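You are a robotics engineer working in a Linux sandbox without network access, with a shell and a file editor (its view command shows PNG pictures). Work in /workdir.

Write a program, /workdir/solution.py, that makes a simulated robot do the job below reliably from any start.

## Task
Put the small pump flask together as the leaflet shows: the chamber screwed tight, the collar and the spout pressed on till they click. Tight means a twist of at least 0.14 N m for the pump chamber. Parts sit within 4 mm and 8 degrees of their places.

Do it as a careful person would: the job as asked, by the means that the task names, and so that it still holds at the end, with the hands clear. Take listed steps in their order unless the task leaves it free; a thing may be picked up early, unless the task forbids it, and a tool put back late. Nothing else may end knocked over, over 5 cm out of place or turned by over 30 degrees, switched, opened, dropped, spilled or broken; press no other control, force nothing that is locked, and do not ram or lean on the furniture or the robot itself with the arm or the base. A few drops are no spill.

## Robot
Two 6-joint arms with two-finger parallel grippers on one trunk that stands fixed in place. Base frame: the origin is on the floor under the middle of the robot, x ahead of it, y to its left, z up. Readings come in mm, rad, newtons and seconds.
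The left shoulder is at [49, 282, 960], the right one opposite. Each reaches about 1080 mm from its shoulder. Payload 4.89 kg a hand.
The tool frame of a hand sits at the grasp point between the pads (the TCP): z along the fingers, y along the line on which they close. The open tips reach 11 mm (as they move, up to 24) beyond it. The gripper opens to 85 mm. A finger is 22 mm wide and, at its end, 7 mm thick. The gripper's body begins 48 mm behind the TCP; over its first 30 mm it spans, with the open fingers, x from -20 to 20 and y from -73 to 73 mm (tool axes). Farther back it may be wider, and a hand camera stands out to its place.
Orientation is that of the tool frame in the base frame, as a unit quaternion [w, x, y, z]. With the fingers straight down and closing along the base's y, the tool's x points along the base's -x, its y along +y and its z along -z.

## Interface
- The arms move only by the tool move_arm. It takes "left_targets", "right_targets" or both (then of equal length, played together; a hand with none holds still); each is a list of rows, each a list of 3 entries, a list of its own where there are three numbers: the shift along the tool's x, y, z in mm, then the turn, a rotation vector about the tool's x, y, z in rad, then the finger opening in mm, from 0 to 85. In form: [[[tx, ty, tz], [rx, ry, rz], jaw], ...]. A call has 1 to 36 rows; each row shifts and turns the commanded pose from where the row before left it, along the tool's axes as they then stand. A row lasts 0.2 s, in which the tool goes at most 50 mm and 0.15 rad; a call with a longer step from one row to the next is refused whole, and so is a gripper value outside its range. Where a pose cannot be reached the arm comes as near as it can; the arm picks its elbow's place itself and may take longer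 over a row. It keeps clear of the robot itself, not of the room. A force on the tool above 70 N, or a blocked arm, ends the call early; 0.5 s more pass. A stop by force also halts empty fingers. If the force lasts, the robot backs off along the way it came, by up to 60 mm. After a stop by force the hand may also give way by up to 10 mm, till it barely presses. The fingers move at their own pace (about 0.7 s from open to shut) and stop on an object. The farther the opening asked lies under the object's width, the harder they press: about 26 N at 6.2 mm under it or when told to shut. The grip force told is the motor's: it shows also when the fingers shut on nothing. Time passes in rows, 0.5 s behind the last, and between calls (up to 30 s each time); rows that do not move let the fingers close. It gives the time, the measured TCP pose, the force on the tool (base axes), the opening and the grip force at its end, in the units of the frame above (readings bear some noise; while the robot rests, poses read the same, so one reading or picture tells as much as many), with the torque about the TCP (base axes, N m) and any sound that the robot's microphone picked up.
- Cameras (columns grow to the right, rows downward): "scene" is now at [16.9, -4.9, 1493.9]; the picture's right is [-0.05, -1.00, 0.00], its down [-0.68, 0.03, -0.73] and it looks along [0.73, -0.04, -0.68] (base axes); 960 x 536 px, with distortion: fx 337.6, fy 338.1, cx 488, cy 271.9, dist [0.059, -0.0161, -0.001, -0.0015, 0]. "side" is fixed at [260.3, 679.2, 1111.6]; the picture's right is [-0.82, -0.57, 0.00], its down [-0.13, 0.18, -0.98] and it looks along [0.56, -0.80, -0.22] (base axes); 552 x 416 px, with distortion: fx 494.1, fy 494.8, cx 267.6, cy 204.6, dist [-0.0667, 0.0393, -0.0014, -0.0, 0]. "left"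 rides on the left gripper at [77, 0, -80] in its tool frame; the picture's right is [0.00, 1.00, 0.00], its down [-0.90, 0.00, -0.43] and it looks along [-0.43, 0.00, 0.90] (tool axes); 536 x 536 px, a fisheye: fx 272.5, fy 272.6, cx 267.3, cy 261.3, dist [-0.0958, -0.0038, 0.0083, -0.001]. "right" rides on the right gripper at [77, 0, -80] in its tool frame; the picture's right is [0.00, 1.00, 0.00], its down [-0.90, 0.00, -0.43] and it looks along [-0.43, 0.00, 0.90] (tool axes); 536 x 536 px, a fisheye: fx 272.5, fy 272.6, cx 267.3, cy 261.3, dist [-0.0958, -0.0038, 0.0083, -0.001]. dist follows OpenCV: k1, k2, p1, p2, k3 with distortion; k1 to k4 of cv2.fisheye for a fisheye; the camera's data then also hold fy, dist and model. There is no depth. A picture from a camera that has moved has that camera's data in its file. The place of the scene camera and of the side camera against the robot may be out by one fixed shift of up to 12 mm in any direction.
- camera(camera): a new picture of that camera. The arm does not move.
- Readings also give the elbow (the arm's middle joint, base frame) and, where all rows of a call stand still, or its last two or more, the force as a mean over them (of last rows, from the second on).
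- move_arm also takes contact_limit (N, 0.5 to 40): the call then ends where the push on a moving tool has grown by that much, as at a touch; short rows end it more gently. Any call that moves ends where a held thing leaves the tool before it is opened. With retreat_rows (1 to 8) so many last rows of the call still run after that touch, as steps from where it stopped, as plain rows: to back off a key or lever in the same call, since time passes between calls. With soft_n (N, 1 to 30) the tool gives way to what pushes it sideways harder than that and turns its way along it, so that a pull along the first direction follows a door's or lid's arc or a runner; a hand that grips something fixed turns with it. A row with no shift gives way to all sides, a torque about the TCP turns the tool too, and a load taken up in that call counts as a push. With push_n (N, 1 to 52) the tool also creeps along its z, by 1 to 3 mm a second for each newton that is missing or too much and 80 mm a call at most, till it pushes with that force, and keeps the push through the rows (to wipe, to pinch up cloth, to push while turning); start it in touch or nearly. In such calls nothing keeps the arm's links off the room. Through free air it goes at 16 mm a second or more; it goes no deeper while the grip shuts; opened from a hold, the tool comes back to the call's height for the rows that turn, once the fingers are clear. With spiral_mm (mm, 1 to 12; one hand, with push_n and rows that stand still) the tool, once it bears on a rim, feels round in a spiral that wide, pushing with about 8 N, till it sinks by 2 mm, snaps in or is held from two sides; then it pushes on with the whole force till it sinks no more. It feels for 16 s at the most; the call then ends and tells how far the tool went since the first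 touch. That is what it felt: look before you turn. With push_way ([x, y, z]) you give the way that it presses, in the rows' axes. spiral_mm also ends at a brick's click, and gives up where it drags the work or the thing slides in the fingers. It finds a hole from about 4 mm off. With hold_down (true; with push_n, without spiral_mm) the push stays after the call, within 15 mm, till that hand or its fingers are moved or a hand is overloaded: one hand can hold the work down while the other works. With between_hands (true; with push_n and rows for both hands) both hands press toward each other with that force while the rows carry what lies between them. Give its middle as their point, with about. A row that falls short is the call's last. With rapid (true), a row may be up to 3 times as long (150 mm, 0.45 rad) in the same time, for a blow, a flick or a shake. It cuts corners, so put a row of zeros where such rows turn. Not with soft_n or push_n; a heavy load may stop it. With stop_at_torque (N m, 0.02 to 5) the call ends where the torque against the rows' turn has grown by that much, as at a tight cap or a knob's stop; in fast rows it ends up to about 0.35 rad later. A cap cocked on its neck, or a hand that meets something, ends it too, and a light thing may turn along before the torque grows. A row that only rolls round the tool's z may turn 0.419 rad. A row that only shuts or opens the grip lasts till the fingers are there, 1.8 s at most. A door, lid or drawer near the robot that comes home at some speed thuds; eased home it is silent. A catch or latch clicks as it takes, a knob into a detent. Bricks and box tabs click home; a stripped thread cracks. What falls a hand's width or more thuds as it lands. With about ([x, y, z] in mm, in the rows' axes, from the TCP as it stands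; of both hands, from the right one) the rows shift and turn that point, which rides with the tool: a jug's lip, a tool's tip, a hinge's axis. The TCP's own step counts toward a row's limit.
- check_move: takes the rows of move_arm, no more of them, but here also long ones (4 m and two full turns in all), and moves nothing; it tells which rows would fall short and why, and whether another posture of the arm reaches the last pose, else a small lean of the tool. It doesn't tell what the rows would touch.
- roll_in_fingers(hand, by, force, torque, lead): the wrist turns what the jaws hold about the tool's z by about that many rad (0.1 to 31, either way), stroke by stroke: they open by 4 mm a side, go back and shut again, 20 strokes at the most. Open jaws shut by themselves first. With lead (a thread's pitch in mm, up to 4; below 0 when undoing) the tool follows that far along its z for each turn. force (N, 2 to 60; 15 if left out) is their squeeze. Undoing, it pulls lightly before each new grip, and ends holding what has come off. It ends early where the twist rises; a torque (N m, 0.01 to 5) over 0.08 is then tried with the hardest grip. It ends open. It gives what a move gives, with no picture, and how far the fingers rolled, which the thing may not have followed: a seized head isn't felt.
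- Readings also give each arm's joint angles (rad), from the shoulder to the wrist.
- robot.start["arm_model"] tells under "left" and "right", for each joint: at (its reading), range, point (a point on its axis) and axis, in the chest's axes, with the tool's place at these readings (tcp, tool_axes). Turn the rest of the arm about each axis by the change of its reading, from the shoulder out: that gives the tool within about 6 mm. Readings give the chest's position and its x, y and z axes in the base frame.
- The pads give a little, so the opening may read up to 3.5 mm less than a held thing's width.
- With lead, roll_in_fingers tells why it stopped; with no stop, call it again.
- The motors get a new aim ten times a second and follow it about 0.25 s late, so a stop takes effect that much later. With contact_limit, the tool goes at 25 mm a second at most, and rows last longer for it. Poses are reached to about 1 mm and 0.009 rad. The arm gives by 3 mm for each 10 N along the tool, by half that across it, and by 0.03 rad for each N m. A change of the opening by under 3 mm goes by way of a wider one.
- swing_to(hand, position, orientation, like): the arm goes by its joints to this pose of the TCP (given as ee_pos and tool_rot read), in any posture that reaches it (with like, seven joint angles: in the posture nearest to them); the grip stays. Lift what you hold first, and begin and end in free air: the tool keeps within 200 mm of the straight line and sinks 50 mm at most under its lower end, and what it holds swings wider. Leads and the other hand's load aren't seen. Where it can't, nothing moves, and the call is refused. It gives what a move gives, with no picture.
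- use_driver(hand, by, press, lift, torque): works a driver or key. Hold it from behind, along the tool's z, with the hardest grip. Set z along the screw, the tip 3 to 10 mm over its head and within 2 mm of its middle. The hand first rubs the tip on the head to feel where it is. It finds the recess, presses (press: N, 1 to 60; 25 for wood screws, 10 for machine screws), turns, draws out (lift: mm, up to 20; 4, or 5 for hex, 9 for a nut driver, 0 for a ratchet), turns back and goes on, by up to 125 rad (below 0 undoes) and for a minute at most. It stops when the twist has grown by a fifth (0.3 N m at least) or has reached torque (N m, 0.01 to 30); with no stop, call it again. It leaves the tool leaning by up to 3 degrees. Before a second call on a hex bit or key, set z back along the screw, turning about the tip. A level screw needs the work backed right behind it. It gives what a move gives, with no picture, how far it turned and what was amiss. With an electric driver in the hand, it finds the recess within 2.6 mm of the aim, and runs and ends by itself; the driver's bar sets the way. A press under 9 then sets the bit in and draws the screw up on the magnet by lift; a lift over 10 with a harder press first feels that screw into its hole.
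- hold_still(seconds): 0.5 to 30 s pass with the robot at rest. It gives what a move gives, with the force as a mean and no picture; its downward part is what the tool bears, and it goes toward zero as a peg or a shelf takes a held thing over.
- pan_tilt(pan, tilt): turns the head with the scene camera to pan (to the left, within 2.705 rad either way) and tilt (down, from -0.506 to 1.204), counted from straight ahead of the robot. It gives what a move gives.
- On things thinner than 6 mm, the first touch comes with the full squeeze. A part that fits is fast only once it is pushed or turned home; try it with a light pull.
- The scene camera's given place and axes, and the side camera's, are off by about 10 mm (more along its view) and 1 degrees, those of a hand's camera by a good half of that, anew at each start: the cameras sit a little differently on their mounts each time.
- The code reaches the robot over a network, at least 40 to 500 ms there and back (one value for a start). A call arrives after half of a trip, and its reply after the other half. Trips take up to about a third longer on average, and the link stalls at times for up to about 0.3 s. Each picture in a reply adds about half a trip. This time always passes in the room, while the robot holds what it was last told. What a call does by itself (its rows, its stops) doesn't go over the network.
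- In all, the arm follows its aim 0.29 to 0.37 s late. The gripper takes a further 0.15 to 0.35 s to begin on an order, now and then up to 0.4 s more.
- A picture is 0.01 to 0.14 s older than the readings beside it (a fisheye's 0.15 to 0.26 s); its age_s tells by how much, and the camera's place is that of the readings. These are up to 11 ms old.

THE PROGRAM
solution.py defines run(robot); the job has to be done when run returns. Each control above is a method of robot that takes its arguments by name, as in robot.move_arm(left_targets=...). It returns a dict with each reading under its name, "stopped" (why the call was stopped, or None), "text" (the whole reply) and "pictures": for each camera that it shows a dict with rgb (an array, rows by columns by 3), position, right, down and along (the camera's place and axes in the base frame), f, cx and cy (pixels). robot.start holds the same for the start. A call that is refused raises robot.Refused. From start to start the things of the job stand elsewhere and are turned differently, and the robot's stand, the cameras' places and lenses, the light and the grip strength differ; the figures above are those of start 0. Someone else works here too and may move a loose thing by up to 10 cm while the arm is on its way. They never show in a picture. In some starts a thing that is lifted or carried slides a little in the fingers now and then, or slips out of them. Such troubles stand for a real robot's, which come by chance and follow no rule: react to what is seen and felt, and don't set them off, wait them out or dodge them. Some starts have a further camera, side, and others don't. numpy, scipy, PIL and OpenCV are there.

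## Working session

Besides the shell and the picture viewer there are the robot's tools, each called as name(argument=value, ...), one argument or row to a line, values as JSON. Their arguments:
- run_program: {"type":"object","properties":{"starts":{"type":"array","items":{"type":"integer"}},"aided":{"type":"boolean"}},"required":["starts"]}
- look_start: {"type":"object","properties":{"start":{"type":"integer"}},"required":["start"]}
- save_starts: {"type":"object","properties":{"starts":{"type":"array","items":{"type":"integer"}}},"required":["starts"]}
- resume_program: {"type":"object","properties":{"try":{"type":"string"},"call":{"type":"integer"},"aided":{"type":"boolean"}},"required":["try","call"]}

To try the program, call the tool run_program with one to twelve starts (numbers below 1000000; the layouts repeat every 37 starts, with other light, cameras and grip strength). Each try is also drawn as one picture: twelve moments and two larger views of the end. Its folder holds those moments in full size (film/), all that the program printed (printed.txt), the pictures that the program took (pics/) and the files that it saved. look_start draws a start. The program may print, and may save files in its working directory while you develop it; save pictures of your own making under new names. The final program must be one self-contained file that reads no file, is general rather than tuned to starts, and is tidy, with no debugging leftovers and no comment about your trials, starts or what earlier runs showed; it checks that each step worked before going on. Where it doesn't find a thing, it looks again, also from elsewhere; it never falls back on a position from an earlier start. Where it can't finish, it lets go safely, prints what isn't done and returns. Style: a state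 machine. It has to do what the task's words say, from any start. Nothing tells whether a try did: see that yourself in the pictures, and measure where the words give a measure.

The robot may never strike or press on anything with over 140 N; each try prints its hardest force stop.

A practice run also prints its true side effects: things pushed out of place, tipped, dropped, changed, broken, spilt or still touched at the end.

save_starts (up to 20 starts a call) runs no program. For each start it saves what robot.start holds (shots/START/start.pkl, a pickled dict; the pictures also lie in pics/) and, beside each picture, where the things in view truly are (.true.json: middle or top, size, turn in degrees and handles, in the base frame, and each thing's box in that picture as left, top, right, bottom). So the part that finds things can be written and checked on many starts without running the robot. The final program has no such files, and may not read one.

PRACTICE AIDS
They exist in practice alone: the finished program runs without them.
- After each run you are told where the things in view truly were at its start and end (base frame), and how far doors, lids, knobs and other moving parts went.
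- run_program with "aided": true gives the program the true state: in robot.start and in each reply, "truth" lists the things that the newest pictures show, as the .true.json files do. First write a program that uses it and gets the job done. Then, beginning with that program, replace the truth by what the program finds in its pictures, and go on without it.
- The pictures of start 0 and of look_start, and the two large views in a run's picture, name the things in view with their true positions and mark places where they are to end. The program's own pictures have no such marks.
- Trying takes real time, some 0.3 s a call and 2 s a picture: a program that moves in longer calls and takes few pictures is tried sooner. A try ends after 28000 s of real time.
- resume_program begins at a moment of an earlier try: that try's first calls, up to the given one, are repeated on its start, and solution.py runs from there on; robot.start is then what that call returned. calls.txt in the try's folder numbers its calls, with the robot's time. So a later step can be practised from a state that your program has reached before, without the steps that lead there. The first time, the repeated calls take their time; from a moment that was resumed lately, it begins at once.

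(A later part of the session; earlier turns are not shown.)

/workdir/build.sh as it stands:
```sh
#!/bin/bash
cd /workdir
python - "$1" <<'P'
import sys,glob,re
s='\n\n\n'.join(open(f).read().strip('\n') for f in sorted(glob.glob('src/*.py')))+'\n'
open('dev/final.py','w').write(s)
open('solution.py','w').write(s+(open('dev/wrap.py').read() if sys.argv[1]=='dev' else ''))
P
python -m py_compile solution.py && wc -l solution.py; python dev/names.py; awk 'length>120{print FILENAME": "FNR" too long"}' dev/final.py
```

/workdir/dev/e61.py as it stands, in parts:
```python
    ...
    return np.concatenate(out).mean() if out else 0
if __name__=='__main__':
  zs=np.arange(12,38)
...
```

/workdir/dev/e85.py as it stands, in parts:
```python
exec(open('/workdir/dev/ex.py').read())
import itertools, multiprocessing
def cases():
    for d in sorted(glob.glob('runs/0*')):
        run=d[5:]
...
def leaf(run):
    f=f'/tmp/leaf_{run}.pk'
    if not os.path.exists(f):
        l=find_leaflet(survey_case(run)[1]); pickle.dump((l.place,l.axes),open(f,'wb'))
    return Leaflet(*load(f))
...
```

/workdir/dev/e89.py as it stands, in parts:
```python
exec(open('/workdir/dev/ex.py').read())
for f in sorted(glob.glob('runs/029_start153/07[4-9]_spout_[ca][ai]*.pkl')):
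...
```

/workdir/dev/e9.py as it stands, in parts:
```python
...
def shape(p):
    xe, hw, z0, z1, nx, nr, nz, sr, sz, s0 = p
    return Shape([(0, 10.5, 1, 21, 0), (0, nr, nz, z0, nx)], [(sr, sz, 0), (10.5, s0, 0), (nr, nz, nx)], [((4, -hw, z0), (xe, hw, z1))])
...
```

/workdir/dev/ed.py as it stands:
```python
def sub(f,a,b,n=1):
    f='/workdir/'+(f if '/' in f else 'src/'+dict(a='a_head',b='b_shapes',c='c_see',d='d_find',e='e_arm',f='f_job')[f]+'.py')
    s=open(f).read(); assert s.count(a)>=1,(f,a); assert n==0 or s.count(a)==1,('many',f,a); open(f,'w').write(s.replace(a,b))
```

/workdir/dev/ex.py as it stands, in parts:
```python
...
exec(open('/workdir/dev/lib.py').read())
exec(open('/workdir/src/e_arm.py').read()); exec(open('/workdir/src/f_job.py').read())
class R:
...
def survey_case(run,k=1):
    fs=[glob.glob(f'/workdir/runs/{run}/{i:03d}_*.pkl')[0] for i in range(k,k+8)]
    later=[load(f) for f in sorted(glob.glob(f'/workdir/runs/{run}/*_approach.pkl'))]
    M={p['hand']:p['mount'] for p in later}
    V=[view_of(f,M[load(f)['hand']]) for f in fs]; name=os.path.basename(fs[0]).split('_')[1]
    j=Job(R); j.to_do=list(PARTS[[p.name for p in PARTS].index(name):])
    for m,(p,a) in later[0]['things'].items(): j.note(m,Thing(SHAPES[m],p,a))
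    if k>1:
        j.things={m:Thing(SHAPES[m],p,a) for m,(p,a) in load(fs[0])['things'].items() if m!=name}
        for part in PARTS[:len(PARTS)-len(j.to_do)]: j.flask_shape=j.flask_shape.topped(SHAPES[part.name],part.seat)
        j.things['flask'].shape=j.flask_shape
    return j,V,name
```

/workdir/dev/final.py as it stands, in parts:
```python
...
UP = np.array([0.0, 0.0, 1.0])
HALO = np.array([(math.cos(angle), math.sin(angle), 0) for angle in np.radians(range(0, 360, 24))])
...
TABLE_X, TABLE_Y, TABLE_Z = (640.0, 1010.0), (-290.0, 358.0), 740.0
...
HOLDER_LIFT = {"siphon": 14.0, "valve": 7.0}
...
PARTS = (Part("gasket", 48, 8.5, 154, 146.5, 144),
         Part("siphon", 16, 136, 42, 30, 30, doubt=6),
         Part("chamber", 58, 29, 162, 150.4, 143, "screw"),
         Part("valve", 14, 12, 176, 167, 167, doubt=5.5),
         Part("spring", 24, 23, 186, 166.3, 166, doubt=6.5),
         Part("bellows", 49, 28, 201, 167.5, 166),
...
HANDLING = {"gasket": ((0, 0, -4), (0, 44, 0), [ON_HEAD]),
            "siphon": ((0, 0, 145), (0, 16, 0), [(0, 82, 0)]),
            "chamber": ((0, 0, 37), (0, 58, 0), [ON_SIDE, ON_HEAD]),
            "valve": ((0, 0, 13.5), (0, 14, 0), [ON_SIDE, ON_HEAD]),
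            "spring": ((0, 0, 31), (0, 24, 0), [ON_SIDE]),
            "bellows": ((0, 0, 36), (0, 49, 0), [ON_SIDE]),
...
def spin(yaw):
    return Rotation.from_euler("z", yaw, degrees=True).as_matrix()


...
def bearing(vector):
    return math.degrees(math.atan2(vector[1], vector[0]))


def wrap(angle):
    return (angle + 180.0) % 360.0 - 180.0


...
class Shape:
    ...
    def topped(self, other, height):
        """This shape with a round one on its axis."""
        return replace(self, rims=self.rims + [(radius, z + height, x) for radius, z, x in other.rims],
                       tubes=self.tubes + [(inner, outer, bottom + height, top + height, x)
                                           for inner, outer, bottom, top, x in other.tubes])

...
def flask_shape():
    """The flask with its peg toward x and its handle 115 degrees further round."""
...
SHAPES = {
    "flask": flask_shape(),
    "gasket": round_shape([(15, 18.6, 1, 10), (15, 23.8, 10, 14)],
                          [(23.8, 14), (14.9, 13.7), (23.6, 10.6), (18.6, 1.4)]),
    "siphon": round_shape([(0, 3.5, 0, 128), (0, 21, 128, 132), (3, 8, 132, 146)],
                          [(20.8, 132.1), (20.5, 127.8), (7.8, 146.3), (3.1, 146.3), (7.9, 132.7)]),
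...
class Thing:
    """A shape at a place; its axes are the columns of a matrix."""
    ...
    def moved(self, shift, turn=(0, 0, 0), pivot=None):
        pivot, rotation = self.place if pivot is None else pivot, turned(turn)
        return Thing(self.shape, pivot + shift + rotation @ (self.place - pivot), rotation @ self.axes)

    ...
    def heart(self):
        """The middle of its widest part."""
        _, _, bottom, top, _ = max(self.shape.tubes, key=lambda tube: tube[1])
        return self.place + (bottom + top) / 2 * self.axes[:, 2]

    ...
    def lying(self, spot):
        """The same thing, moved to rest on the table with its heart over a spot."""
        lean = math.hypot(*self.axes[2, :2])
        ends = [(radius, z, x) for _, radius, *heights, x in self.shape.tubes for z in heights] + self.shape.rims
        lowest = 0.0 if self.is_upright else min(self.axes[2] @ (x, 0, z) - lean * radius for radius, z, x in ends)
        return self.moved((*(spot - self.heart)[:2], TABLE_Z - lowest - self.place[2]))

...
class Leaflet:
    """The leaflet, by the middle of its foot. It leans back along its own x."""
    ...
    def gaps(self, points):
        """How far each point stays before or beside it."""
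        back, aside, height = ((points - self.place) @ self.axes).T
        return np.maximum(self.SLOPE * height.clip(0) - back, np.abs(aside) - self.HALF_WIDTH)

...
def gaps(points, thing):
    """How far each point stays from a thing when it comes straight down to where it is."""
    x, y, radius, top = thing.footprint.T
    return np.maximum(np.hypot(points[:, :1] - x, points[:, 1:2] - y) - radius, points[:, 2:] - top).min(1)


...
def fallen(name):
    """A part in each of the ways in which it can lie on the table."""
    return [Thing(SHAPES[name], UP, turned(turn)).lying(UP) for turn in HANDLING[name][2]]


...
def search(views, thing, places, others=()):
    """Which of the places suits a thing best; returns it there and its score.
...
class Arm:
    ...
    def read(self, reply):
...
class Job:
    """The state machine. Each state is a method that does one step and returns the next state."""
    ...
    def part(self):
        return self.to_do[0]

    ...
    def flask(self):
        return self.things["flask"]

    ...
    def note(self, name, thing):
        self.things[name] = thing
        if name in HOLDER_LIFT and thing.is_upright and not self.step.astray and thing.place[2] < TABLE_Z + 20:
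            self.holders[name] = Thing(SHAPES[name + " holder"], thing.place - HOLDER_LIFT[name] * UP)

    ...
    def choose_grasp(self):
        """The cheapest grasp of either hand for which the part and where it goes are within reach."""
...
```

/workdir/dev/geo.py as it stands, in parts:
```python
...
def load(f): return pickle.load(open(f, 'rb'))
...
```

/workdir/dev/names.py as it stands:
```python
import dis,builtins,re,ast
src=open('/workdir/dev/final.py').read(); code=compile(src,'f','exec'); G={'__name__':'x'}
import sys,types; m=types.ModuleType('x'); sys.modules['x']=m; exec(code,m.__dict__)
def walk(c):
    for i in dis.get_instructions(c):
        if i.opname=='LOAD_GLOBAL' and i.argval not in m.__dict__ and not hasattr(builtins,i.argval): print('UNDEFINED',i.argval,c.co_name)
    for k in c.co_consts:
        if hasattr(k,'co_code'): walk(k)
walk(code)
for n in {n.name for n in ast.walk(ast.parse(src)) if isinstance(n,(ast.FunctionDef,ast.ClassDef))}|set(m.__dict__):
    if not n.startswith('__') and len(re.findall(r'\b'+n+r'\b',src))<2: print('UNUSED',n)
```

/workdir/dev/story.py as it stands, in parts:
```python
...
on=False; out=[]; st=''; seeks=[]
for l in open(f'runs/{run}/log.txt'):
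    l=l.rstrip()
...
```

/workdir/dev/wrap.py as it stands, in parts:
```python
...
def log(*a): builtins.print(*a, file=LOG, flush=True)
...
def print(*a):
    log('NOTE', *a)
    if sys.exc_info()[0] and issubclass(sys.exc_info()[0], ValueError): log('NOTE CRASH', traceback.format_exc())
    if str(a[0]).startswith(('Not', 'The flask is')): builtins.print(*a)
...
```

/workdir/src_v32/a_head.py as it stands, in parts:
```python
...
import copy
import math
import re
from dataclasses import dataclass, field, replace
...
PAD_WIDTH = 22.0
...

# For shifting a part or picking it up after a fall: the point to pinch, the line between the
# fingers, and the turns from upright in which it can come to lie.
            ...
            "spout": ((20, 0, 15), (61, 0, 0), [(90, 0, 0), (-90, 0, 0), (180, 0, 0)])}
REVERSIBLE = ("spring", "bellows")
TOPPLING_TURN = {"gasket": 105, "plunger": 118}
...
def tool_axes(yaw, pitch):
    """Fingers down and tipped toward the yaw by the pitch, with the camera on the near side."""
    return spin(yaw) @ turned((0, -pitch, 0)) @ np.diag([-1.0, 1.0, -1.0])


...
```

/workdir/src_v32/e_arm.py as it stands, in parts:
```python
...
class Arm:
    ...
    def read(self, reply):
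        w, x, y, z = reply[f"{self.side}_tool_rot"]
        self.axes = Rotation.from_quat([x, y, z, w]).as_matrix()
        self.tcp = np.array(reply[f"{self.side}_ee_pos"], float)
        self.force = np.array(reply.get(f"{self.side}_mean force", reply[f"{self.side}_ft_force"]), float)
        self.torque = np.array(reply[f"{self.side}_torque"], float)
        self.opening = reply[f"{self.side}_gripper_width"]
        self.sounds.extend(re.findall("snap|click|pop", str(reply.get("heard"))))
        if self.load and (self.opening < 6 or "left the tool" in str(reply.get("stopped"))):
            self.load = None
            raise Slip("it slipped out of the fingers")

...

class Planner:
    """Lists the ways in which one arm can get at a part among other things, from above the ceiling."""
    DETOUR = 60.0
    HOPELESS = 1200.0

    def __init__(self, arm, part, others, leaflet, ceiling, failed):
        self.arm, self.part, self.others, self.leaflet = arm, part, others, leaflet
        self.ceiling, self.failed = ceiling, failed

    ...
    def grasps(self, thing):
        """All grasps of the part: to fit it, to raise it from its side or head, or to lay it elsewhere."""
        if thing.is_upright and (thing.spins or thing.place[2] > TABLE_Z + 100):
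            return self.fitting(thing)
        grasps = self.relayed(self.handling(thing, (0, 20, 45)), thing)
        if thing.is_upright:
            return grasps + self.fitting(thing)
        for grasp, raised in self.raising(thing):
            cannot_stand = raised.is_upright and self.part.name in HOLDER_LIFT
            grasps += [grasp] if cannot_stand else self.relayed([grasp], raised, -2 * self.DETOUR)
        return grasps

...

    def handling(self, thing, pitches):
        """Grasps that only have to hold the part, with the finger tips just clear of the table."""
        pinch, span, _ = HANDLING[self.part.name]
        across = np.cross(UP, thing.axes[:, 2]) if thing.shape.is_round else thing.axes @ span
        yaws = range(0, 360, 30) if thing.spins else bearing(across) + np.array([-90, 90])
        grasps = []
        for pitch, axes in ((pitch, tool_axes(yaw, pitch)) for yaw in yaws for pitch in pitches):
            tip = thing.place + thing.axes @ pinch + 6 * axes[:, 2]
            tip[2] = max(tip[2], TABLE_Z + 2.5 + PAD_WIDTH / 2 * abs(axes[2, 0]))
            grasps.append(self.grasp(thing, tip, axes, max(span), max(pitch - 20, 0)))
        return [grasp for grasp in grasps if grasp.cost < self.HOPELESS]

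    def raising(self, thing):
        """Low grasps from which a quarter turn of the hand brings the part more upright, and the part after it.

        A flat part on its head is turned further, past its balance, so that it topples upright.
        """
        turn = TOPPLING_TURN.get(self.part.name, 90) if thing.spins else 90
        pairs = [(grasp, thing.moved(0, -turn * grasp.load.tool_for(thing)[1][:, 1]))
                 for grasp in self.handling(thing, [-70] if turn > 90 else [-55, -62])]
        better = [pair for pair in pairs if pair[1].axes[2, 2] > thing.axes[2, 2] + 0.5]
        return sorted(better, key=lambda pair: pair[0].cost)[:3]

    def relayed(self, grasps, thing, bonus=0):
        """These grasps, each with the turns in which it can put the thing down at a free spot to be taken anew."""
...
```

```bash
cd /workdir && export OMP_NUM_THREADS=1 && cat > dev/e90.py <<'P'
# planner coverage for fallen parts
exec(open('/workdir/dev/ex.py').read())
import multiprocessing, collections
RUNS=[d[5:] for d in sorted(glob.glob('runs/032_*'))]
@lru_cache
def lay(run):
    m=re.search(r'leaflet \(array\(\[(.*?)\]\), (-?\d+)',open(f'runs/{run}/log.txt').read())
    return load(sorted(glob.glob(f'runs/{run}/*_approach.pkl'))[0])['things'],Leaflet(np.array(eval(m[1])),spin(int(m[2])))
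def make(name,pi,where,seed):
    rng=np.random.default_rng(seed); T,leaf=lay(RUNS[seed%len(RUNS)]); j=Job(R); k=[p.name for p in PARTS].index(name); j.to_do=list(PARTS[k:]); j.leaflet=leaf
    for m,(p,a) in T.items(): j.note(m,Thing(SHAPES[m],p,a))
    for p in PARTS[:k+1]: j.things.pop(p.name,None)
    for p in PARTS[:k]: j.flask_shape=j.flask_shape.topped(SHAPES[p.name],p.seat)
    j.flask.shape=j.flask_shape; j.step.astray=True
    pose=[Thing(SHAPES[name],TABLE_Z*UP),*fallen(name)][pi]
    while True:
        t=pose.moved(0,(0,0,rng.uniform(0,360))).lying(np.array([rng.uniform(655,1040),rng.uniform(-280,330),0]))
        P=t.place+np.vstack([(x,0,z)+r*HALO for _,r,b,e,x in t.shape.tubes for z in np.linspace(b,e,5)])@t.axes.T
        g={n:gaps(P,Thing(o.shape.core,o.place) if n=='flask' else o).min() for n,o in [*j.things.items(),*enumerate(j.holders.values())]}
        if min(g.values())>0 and leaf.gaps(P).min()>0 and {'any':True,'flask':g['flask']<6,'leaf':leaf.gaps(P).min()<6}[where]: break
    j.things[name]=t
    for a in j.arms: a.can_reach=lambda way:True
    j.use=lambda arm:setattr(j,'arm',arm)
    return j,t
def one(c):
    j,t=make(*c); t0=time.time()
    try: g=j.choose_grasp().cost
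    except Setback: g=9999
    return c,g,time.time()-t0,t.heart[:2].round(),round(wrap(bearing(t.heart-j.flask.place)))
if __name__=='__main__':
    names=list(HANDLING) if sys.argv[1]=='all' else sys.argv[1].split(','); N=int(sys.argv[2]); W=sys.argv[3].split(',')
    C=[(n,pi,w,s) for n in names for pi in range(n in HOLDER_LIFT,1+len(fallen(n))) for w in W for s in range(N)]
    with multiprocessing.Pool(2) as p: Z=p.map(one,C,2)
    D=collections.defaultdict(list)
    for c,*r in Z: D[c[:3]].append(r)
    for k in dict.fromkeys(k[:2] for k in D): print('%-8s %d'%k,*['%s: none %2d tight %2d |'%(w,sum(r[0]>2000 for r in D[(*k,w)]),sum(450<r[0]<2000 for r in D[(*k,w)])) for w in W],'%.1fs'%np.mean([r[1] for r in D[(*k,W[0])]]),[r[3] for r in D[(*k,'flask')] if r[0]>2000] if 'flask' in W else '')
P
time python dev/e90.py all 20 any,flask,leaf
```

```text
gasket   0 any: none  0 tight  1 | flask: none  5 tight  1 | leaf: none  2 tight  6 | 0.1s [23, 35, -4, 18, 29]
gasket   1 any: none  1 tight  1 | flask: none  7 tight  7 | leaf: none  5 tight  8 | 0.4s [-69, 23, 35, -4, 18, 29, -22]
siphon   1 any: none  5 tight  1 | flask: none 12 tight  2 | leaf: none 15 tight  3 | 0.1s [58, -176, -166, -170, -10, -152, -96, 48, 120, 57, -171, -49]
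chamber  0 any: none  0 tight  1 | flask: none  2 tight  0 | leaf: none  2 tight  1 | 0.1s [24, 15]
chamber  1 any: none  2 tight  0 | flask: none  7 tight  3 | leaf: none  8 tight  4 | 0.1s [139, 156, -41, -56, -107, -62, -95]
chamber  2 any: none  1 tight  1 | flask: none  3 tight  2 | leaf: none  4 tight  2 | 0.5s [24, 15, -42]
valve    1 any: none  7 tight  0 | flask: none 19 tight  1 | leaf: none 12 tight  2 | 0.0s [30, 28, -39, 65, 22, -107, -38, -108, -37, -50, -90, 98, -8, -11, 34, -39, 79, 42, -17]
valve    2 any: none  8 tight  0 | flask: none 12 tight  8 | leaf: none  7 tight  3 | 0.4s [34, 67, -39, 22, -107, 37, -72, -90, -117, -39, 8, -17]
spring   0 any: none  0 tight  1 | flask: none  7 tight  2 | leaf: none  4 tight  1 | 0.1s [-50, -8, -15, -11, -41, -39, 42]
spring   1 any: none  6 tight  1 | flask: none 17 tight  2 | leaf: none 11 tight  4 | 0.1s [-66, -164, -52, -176, -166, -170, 45, -62, -35, -101, -8, -152, -15, 111, 97, 29, 147]
bellows  0 any: none  0 tight  1 | flask: none  2 tight  2 | leaf: none  1 tight  0 | 0.1s [23, 29]
bellows  1 any: none  5 tight  1 | flask: none 15 tight  3 | leaf: none  8 tight  6 | 0.1s [-69, 80, 123, 67, -38, -93, 109, -101, -31, 79, -154, 68, 65, -64, 111]
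plunger  0 any: none  0 tight  1 | flask: none  2 tight  1 | leaf: none  1 tight  1 | 0.1s [23, 29]
plunger  1 any: none  5 tight  0 | flask: none 14 tight  2 | leaf: none 14 tight  3 | 0.1s [34, 28, -51, 123, 67, -170, -54, -103, -101, -31, -145, -154, 98, 29]
plunger  2 any: none  1 tight  2 | flask: none  7 tight  4 | leaf: none  4 tight  6 | 0.2s [23, 66, 68, 18, 29, -22, -49]
collar   0 any: none  0 tight  1 | flask: none  2 tight  0 | leaf: none  2 tight  1 | 0.1s [24, 15]
collar   1 any: none  4 tight  0 | flask: none 12 tight  3 | leaf: none 15 tight  2 | 0.1s [-69, -39, 25, -41, 67, 74, 24, -26, 68, -83, -70, 42]
collar   2 any: none  0 tight  1 | flask: none  5 tight  2 | leaf: none  7 tight  2 | 0.5s [67, 24, 15, 81, 65]
spout    0 any: none  5 tight  2 | flask: none 16 tight  1 | leaf: none 10 tight  2 | 0.1s [-60, 28, -128, 65, 138, -108, 90, 138, -66, 98, -8, -15, -11, -41, -52, 121]
spout    1 any: none  9 tight  2 | flask: none 17 tight  1 | leaf: none 11 tight  4 | 0.1s [-60, 28, 82, 138, -151, -58, 90, 138, 98, -8, -15, -11, -41, 54, 93, 121, -154]
spout    2 any: none  6 tight  3 | flask: none 20 tight  0 | leaf: none 13 tight  3 | 0.1s [-60, 28, -128, 65, 66, -75, -151, -58, 90, 138, 179, 98, -8, -15, -11, -41, 54, -137, 121, -154]
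spout    3 any: none  6 tight  2 | flask: none 17 tight  2 | leaf: none 13 tight  2 | 0.1s [-60, 28, 65, 138, -151, -108, 90, 138, -66, 98, -8, -15, -11, -41, -52, 121, -154]
real	1m22.680s
user	2m41.695s
sys	0m1.443s
```

```bash
cd /workdir && export OMP_NUM_THREADS=1 && PYTHONPATH=dev python - <<'P'
from ed import sub
s=open('src/a_head.py').read()
old=s[s.index('# For shifting a part'):s.index('REVERSIBLE =')]
sub('a', old, '''# The turns from upright in which a fallen part can come to lie.
ON_SIDE, ON_HEAD = (0, 90, 0), (0, 180, 0)
FALLEN_TURNS = {"gasket": [ON_HEAD], "siphon": [(0, 82, 0)], "chamber": [ON_SIDE, ON_HEAD],
                "valve": [ON_SIDE, ON_HEAD], "spring": [ON_SIDE], "bellows": [ON_SIDE],
                "plunger": [(0, 104, 0), ON_HEAD], "collar": [ON_SIDE, ON_HEAD],
                "spout": [(90, 0, 0), (-90, 0, 0), (180, 0, 0)]}

# Holds for shifting a part: the point to pinch and the line between the fingers. The first also serves to raise it.
HOLDS = {"gasket": [((0, 0, -4), (0, 44, 0))],
         "siphon": [((0, 0, 145), (0, 16, 0)), ((0, 0, 85), (0, 7, 0)), ((0, 0, 45), (0, 7, 0))],
         "chamber": [((0, 0, 37), (0, 58, 0)), ((0, 0, 12), (0, 58, 0)), ((0, 0, 24.5), (0, 0, 49))],
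         "valve": [((0, 0, 13.5), (0, 14, 0)), ((0, 0, 9.5), (0, 0, 19))],
         "spring": [((0, 0, 31), (0, 24, 0)), ((0, 0, 8), (0, 24, 0)), ((0, 0, 17.5), (0, 0, 35))],
         "bellows": [((0, 0, 36), (0, 49, 0)), ((0, 0, 8), (0, 49, 0)), ((0, 0, 20), (0, 0, 40))],
         "plunger": [((0, 0, 20), (0, 44, 0)), ((0, 0, 12), (0, 0, 24))],
         "collar": [((0, 0, 16), (0, 58, 0)), ((0, 0, 11), (0, 0, 22))],
         "spout": [((20, 0, 15), (61, 0, 0)), ((2, 0, 12), (0, 21, 0)), ((40, 0, 15), (0, 18, 0)),
                   ((2, 0, 11), (0, 0, 22)), ((42, 0, 11), (0, 0, 21))]}
''')
sub('d', 'for turn in HANDLING[name][2]]', 'for turn in FALLEN_TURNS[name]]')
s=open('src/e_arm.py').read()
old=s[s.index('    def handling('):s.index('    def raising(')]
sub('e', old, '''    def handling(self, thing, hold, pitches, skews=(0,)):
        """Grasps that only have to hold the part, with the finger tips just clear of the table."""
        pinch, span = hold
        across = np.cross(UP, thing.axes[:, 2]) if thing.shape.is_round and span[1] else thing.axes @ span
        if abs(across[2]) > max(span) / 2:
            return []
        yaws, grasps = range(0, 360, 30) if thing.spins else bearing(across) + np.array([-90, 90]), []
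        for yaw, pitch, skew in itertools.product(yaws, pitches, [0] if thing.spins else skews):
            axes = tool_axes(yaw + skew, pitch)
            tip = thing.place + thing.axes @ pinch + 6 * axes[:, 2]
            tip[2] = max(tip[2], TABLE_Z + 2.5 + PAD_WIDTH / 2 * abs(axes[2, 0]))
            grasps.append(self.grasp(thing, tip, axes, max(span), max(pitch - 20, 0) + 5 * abs(skew)))
        return cheapest(grasps, 6)

''')
sub('e', '''        grasps = self.relayed(self.handling(thing, (0, 20, 45)), thing)
''', '''        grasps = self.relayed([grasp for hold in HOLDS[self.part.name]
                               for grasp in self.handling(thing, hold, (-40, -20, 0, 20, 40, 55), (-15, 0, 15))], thing)
''')
sub('e', '''self.handling(thing, [-70] if turn > 90 else [-55, -62])]''', '''self.handling(thing, HOLDS[self.part.name][0], [-70] if turn > 90 else [-55, -62])]''')
sub('e', '''class Planner:''', '''def cheapest(grasps, count):
    return sorted((grasp for grasp in grasps if grasp.cost < Planner.HOPELESS), key=lambda grasp: grasp.cost)[:count]


class Planner:''')
sub('e', 'self.opening < 6 or', 'self.opening < 3 or')
sub('a', 'import math\n', 'import itertools\nimport math\n')
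P
sed -i 's/HANDLING/HOLDS/' dev/e90.py dev/e85.py; grep -n HANDLING dev/*.py *.sh | cut -c1-140; time python dev/e90.py all 20 any,flask,leaf
```

```text
dev/final.py:83:HANDLING = {"gasket": ((0, 0, -4), (0, 44, 0), [ON_HEAD]),
dev/final.py:634:    return [Thing(SHAPES[name], UP, turned(turn)).lying(UP) for turn in HANDLING[name][2]]
dev/final.py:1051:        pinch, span, _ = HANDLING[self.part.name]
gasket   0 any: none  0 tight  1 | flask: none  5 tight  1 | leaf: none  2 tight  6 | 0.1s [23, 35, -4, 18, 29]
gasket   1 any: none  1 tight  0 | flask: none  7 tight  5 | leaf: none  4 tight  7 | 0.3s [-69, 23, 35, -4, 18, 29, -22]
siphon   1 any: none  5 tight  0 | flask: none  6 tight  6 | leaf: none  9 tight  7 | 0.2s [-10, -96, 48, 120, -171, -49]
chamber  0 any: none  0 tight  1 | flask: none  2 tight  0 | leaf: none  2 tight  1 | 0.0s [24, 15]
chamber  1 any: none  1 tight  0 | flask: none  2 tight  1 | leaf: none  2 tight  3 | 0.3s [-41, -56]
chamber  2 any: none  0 tight  1 | flask: none  3 tight  0 | leaf: none  2 tight  1 | 0.5s [24, 15, -42]
valve    1 any: none  4 tight  1 | flask: none 16 tight  4 | leaf: none  6 tight  5 | 0.2s [30, 28, -39, 22, -107, -38, -108, -37, -50, -90, -8, -11, 34, -39, 42, -17]
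valve    2 any: none  4 tight  2 | flask: none 10 tight 10 | leaf: none  4 tight  5 | 0.3s [34, 67, -39, 22, -107, 37, -72, -39, 8, -17]
spring   0 any: none  0 tight  1 | flask: none  7 tight  2 | leaf: none  4 tight  1 | 0.1s [-50, -8, -15, -11, -41, -39, 42]
spring   1 any: none  1 tight  1 | flask: none  7 tight  3 | leaf: none  1 tight  5 | 0.3s [-66, 45, -62, -35, -8, -15, 29]
bellows  0 any: none  0 tight  1 | flask: none  2 tight  2 | leaf: none  1 tight  0 | 0.1s [23, 29]
bellows  1 any: none  1 tight  1 | flask: none  5 tight  2 | leaf: none  1 tight  4 | 0.3s [80, -38, 109, -31, 79]
plunger  0 any: none  0 tight  1 | flask: none  2 tight  1 | leaf: none  1 tight  1 | 0.1s [23, 29]
plunger  1 any: none  2 tight  0 | flask: none  8 tight  2 | leaf: none  7 tight  4 | 0.2s [34, 28, -51, 67, -54, -31, 98, 29]
plunger  2 any: none  1 tight  1 | flask: none  7 tight  2 | leaf: none  3 tight  6 | 0.2s [23, 66, 68, 18, 29, -22, -49]
collar   0 any: none  0 tight  1 | flask: none  2 tight  0 | leaf: none  2 tight  1 | 0.1s [24, 15]
collar   1 any: none  2 tight  0 | flask: none  8 tight  2 | leaf: none  8 tight  5 | 0.2s [-39, 25, -41, 67, 24, -26, 68, 42]
collar   2 any: none  0 tight  1 | flask: none  5 tight  2 | leaf: none  6 tight  2 | 0.4s [67, 24, 15, 81, 65]
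spout    0 any: none  2 tight  2 | flask: none  6 tight  6 | leaf: none  7 tight  3 | 0.3s [-60, 28, 65, 138, 98, -41]
spout    1 any: none  3 tight  2 | flask: none  8 tight  3 | leaf: none  6 tight  4 | 0.3s [-60, 28, 82, 138, 98, -41, 54, 93]
spout    2 any: none  2 tight  2 | flask: none  7 tight  4 | leaf: none  9 tight  2 | 0.3s [-60, 28, 65, 66, 98, -41, 54]
spout    3 any: none  2 tight  2 | flask: none  6 tight  6 | leaf: none  6 tight  4 | 0.3s [-60, 28, 65, 138, 98, -41]
real	2m14.004s
user	4m18.064s
sys	0m7.272s
```

```bash
cd /workdir && cat falls.sh; cat dev/falls.py 2>/dev/null; grep -n '== approach spout' runs/032_start185/log.txt | head -3; grep -B8 -A3 'siphon: the flask has moved' runs/032_start161/log.txt | cut -c1-170;  grep -B3 -A1 'the flask has moved' runs/032_start166/log.txt | cut -c1-170
```

```text
#!/bin/bash
# falls.sh COUNT "names" "lo,hi turn" LAY(mm, 0 = drop from carry height) FOOL
cd /workdir; ./build.sh dev
cat dev/falls.py >> solution.py
echo "COUNT, WHICH, TILTS, LAY, FOOL = $1, '$2'.split(), ($3), $4, $5" >> solution.py
python -m py_compile solution.py


# ======================================== practice of recoveries (development only)
import random
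DROPPED, FIRST, FOOLED = {}, {}, set()
_carry, _approach, _survey, _examine, _run = Job.carry, Job.approach, Job.survey, Job.examine, run
def next_part(j, word):
    n = j.part.name; log('RESULT', n, word, 'setbacks', j.step.setbacks, DROPPED.get(n)); builtins.print(n, word, j.step.setbacks, end='; ')
    j.to_do.pop(0); j.step = Progress(); return j.approach if j.to_do else j.finish
def approach(j):
    if not FIRST:
        random.seed(int(j.things['flask'].place[0] * 1000)); FIRST.update(j.things)
        pick = random.sample(WHICH, min(COUNT, len(WHICH))); j.to_do = sorted([p for p in j.to_do if p.name in pick], key=lambda p: {'valve': 1, 'siphon': 2}.get(p.name, 0))
    return _approach(j)
def survey(j):
    if j.step.fruitless_surveys >= 1 and FIRST: return next_part(j, 'NOTFOUND')
    return _survey(j)
def examine(j):
    n = j.part.name
    try: nxt = _examine(j)
    finally:
        t = j.robot.truth.get(n)
        if t and DROPPED.get(n) == '?': DROPPED[n] = (t['centre'], t['tilt'])
    t = j.things[n]
    if FOOL and n not in FOOLED and n in ('chamber', 'bellows', 'collar', 'plunger', 'spout') and not abs(t.axes[2, 2]) > 0.9:
        FOOLED.add(n); log('NOTE fooled'); j.things[n] = t.moved(0, 180 * (t.axes[:, 0] if n == 'spout' else UP), t.place + t.axes @ ((20, 0, 11) if n == 'spout' else (0, 0, t.shape.height / 2)))
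    return nxt
def carry(j):
    a, n = j.arm, j.part.name
    if n not in DROPPED and (not j.plan.goal or n == 'spout'):
        DROPPED[n] = '?'; pl = j.planner(a, j.known()); turn = random.uniform(*TILTS)
        if LAY:
            pose = a.held.moved(0, turn * a.axes[:, 1]); spot = pl.free_spot(pose)
            goals = [pose.moved(0, (0, 0, k)).lying(spot).moved(LAY * UP) for k in range(0, 360, 20)]
            goals.sort(key=lambda g: pl.cost(*a.load.tool_for(g), j.part.width) + crowding(g.footprint[:, (0, 1, 3)], j.known()) + random.uniform(0, 10))
            for g in goals:
                place, axes = a.load.tool_for(g)
                if a.can_reach([(j.above(place, a.load), axes), (place, axes)]): break
            j.travel(place, axes); a.move(place, axes, step=5, contact_limit=3)
        else:
            a.move(j.above(a.tcp, a.load), step=20); a.move(a.tcp, a.axes @ turned((random.uniform(-10, 10), turn, 0)))
        a.let_go(a.opening + 14); a.move(a.tcp + 70 * UP, step=8); a.jaw = 0.0; a.stay(); raise Slip('let fall')
    return _carry(j)
def aim(j):
    a, n = j.arm, j.part.name; t = j.robot.truth[n]; P = j.robot.true(n)[0]
    word = 'OK' if t['tilt'] < 8 and np.linalg.norm(a.held.place - P) < 6 else 'BAD tilt %d err %s' % (t['tilt'], (a.held.place - P).round(1))
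    j.put_down(FIRST[n]); return next_part(j, word)
def give_up(j):
    if j.arm.load: j.put_down(j.step.origin)
    j.arm.let_go(j.arm.opening + 9); j.arm.move(j.arm.tcp + 50 * UP); return next_part(j, 'GAVEUP')
def run(robot):
    Job.carry, Job.approach, Job.survey, Job.examine, Job.aim, Job.give_up, Job.MOST_SETBACKS = carry, approach, survey, examine, aim, give_up, 7
    _run(robot)
507:== approach spout @309
580:== approach spout @357
640:== approach spout @392
  #53 [133] l 5r  [876.3, 261.9, 973.1] y-11 p20 F [-0.1  0.4  0. ] Tz 0.02 w 16.0  
   -> flask err [0.5 0.2 0. ] y0 siphon err [ 0.2 -0.3  0.3] cpu 0
== carry siphon @53
  #55 [135] l 7r  [877.4, 261.8, 1094.7] y-11 p20 F [-0.3  0.7 -0.9] Tz 0.01 w 16.0  
  #56 [138] l 11r  [856.3, 19.9, 1096.5] y-27 p20 F [-0.2 -0.3 -0.2] Tz 0.01 w 16.0  
  #57 pic 018_siphon_carry
     seek flask 0.45 [862.8  17.7 740. ] y-141 
   -> flask err [0.4 0.3 0. ] y34 siphon err [-0.  -0.2  0.1] cpu 0
NOTE siphon: the flask has moved
== recover siphon @57
  #58 [143] l 15r contact [854.5, 21.1, 1141.6] y-27 p20 F [ 0.  -0.4 -0.2] Tz -0.01 w 16.0  
== carry siphon @58
  #57 pic 018_siphon_carry
     seek flask 0.46 [884.3  19.5 740. ] y-143 
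   -> flask err [-0.5  0.2  0. ] y30 siphon err [-0.4 -0.4  0. ] cpu 0
NOTE siphon: the flask has moved
== recover siphon @57
--
  #85 pic 025_chamber_carry
     seek flask 0.38 [884.   19.3 740. ] y-173 
   -> flask err [-0.8 -0.   0. ] y0 chamber err [-0.6 -0.5 -0.2] cpu 0
NOTE chamber: the flask has moved
== recover chamber @85
```

```bash
cd /workdir && ls && wc -l src/* && cat build.sh && cat res.sh && cat falls.sh && ls runs | tail -30
```

```text
__pycache__
build.sh
dev
falls.sh
pics
res.sh
runs
shots
solution.py
src
src_v17
src_v19
src_v21
src_v23
src_v27
src_v28
src_v29
src_v32
start0
v
  150 src/a_head.py
  272 src/b_shapes.py
  161 src/c_see.py
  277 src/d_find.py
  248 src/e_arm.py
  511 src/f_job.py
 1619 total
#!/bin/bash
cd /workdir
python - "$1" <<'P'
import sys,glob,re
s='\n\n\n'.join(open(f).read().strip('\n') for f in sorted(glob.glob('src/*.py')))+'\n'
open('dev/final.py','w').write(s)
open('solution.py','w').write(s+(open('dev/wrap.py').read() if sys.argv[1]=='dev' else ''))
P
python -m py_compile solution.py && wc -l solution.py; python dev/names.py; awk 'length>120{print FILENAME": "FNR" too long"}' dev/final.py
#!/bin/bash
# res.sh RUN CALL STATE [STOP_AT]
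cd /workdir; ./build.sh dev
python - "$@" <<'P'
import sys,pickle
run,call,state=sys.argv[1:4]
b=pickle.load(open(f'runs/{run}/snaps.pickle','rb'))[int(call),state]
open('solution.py','a').write(f'\nRESUME = {(state,b)!r}\n'+(f'STOP_AT = {sys.argv[4]!r}\n' if len(sys.argv)>4 else ''))
P
#!/bin/bash
# falls.sh COUNT "names" "lo,hi turn" LAY(mm, 0 = drop from carry height) FOOL
cd /workdir; ./build.sh dev
cat dev/falls.py >> solution.py
echo "COUNT, WHICH, TILTS, LAY, FOOL = $1, '$2'.split(), ($3), $4, $5" >> solution.py
python -m py_compile solution.py
028_start127
028_start128
028_start129
028_start43
029_start130
029_start148
029_start149
029_start150
029_start151
029_start152
029_start153
029_start154
029_start155
029_start156
029_start157
029_start158
030_start158
031_start158
032_start159
032_start160
032_start161
032_start162
032_start163
032_start164
032_start165
032_start166
032_start167
032_start185
032_start186
032_start187
```

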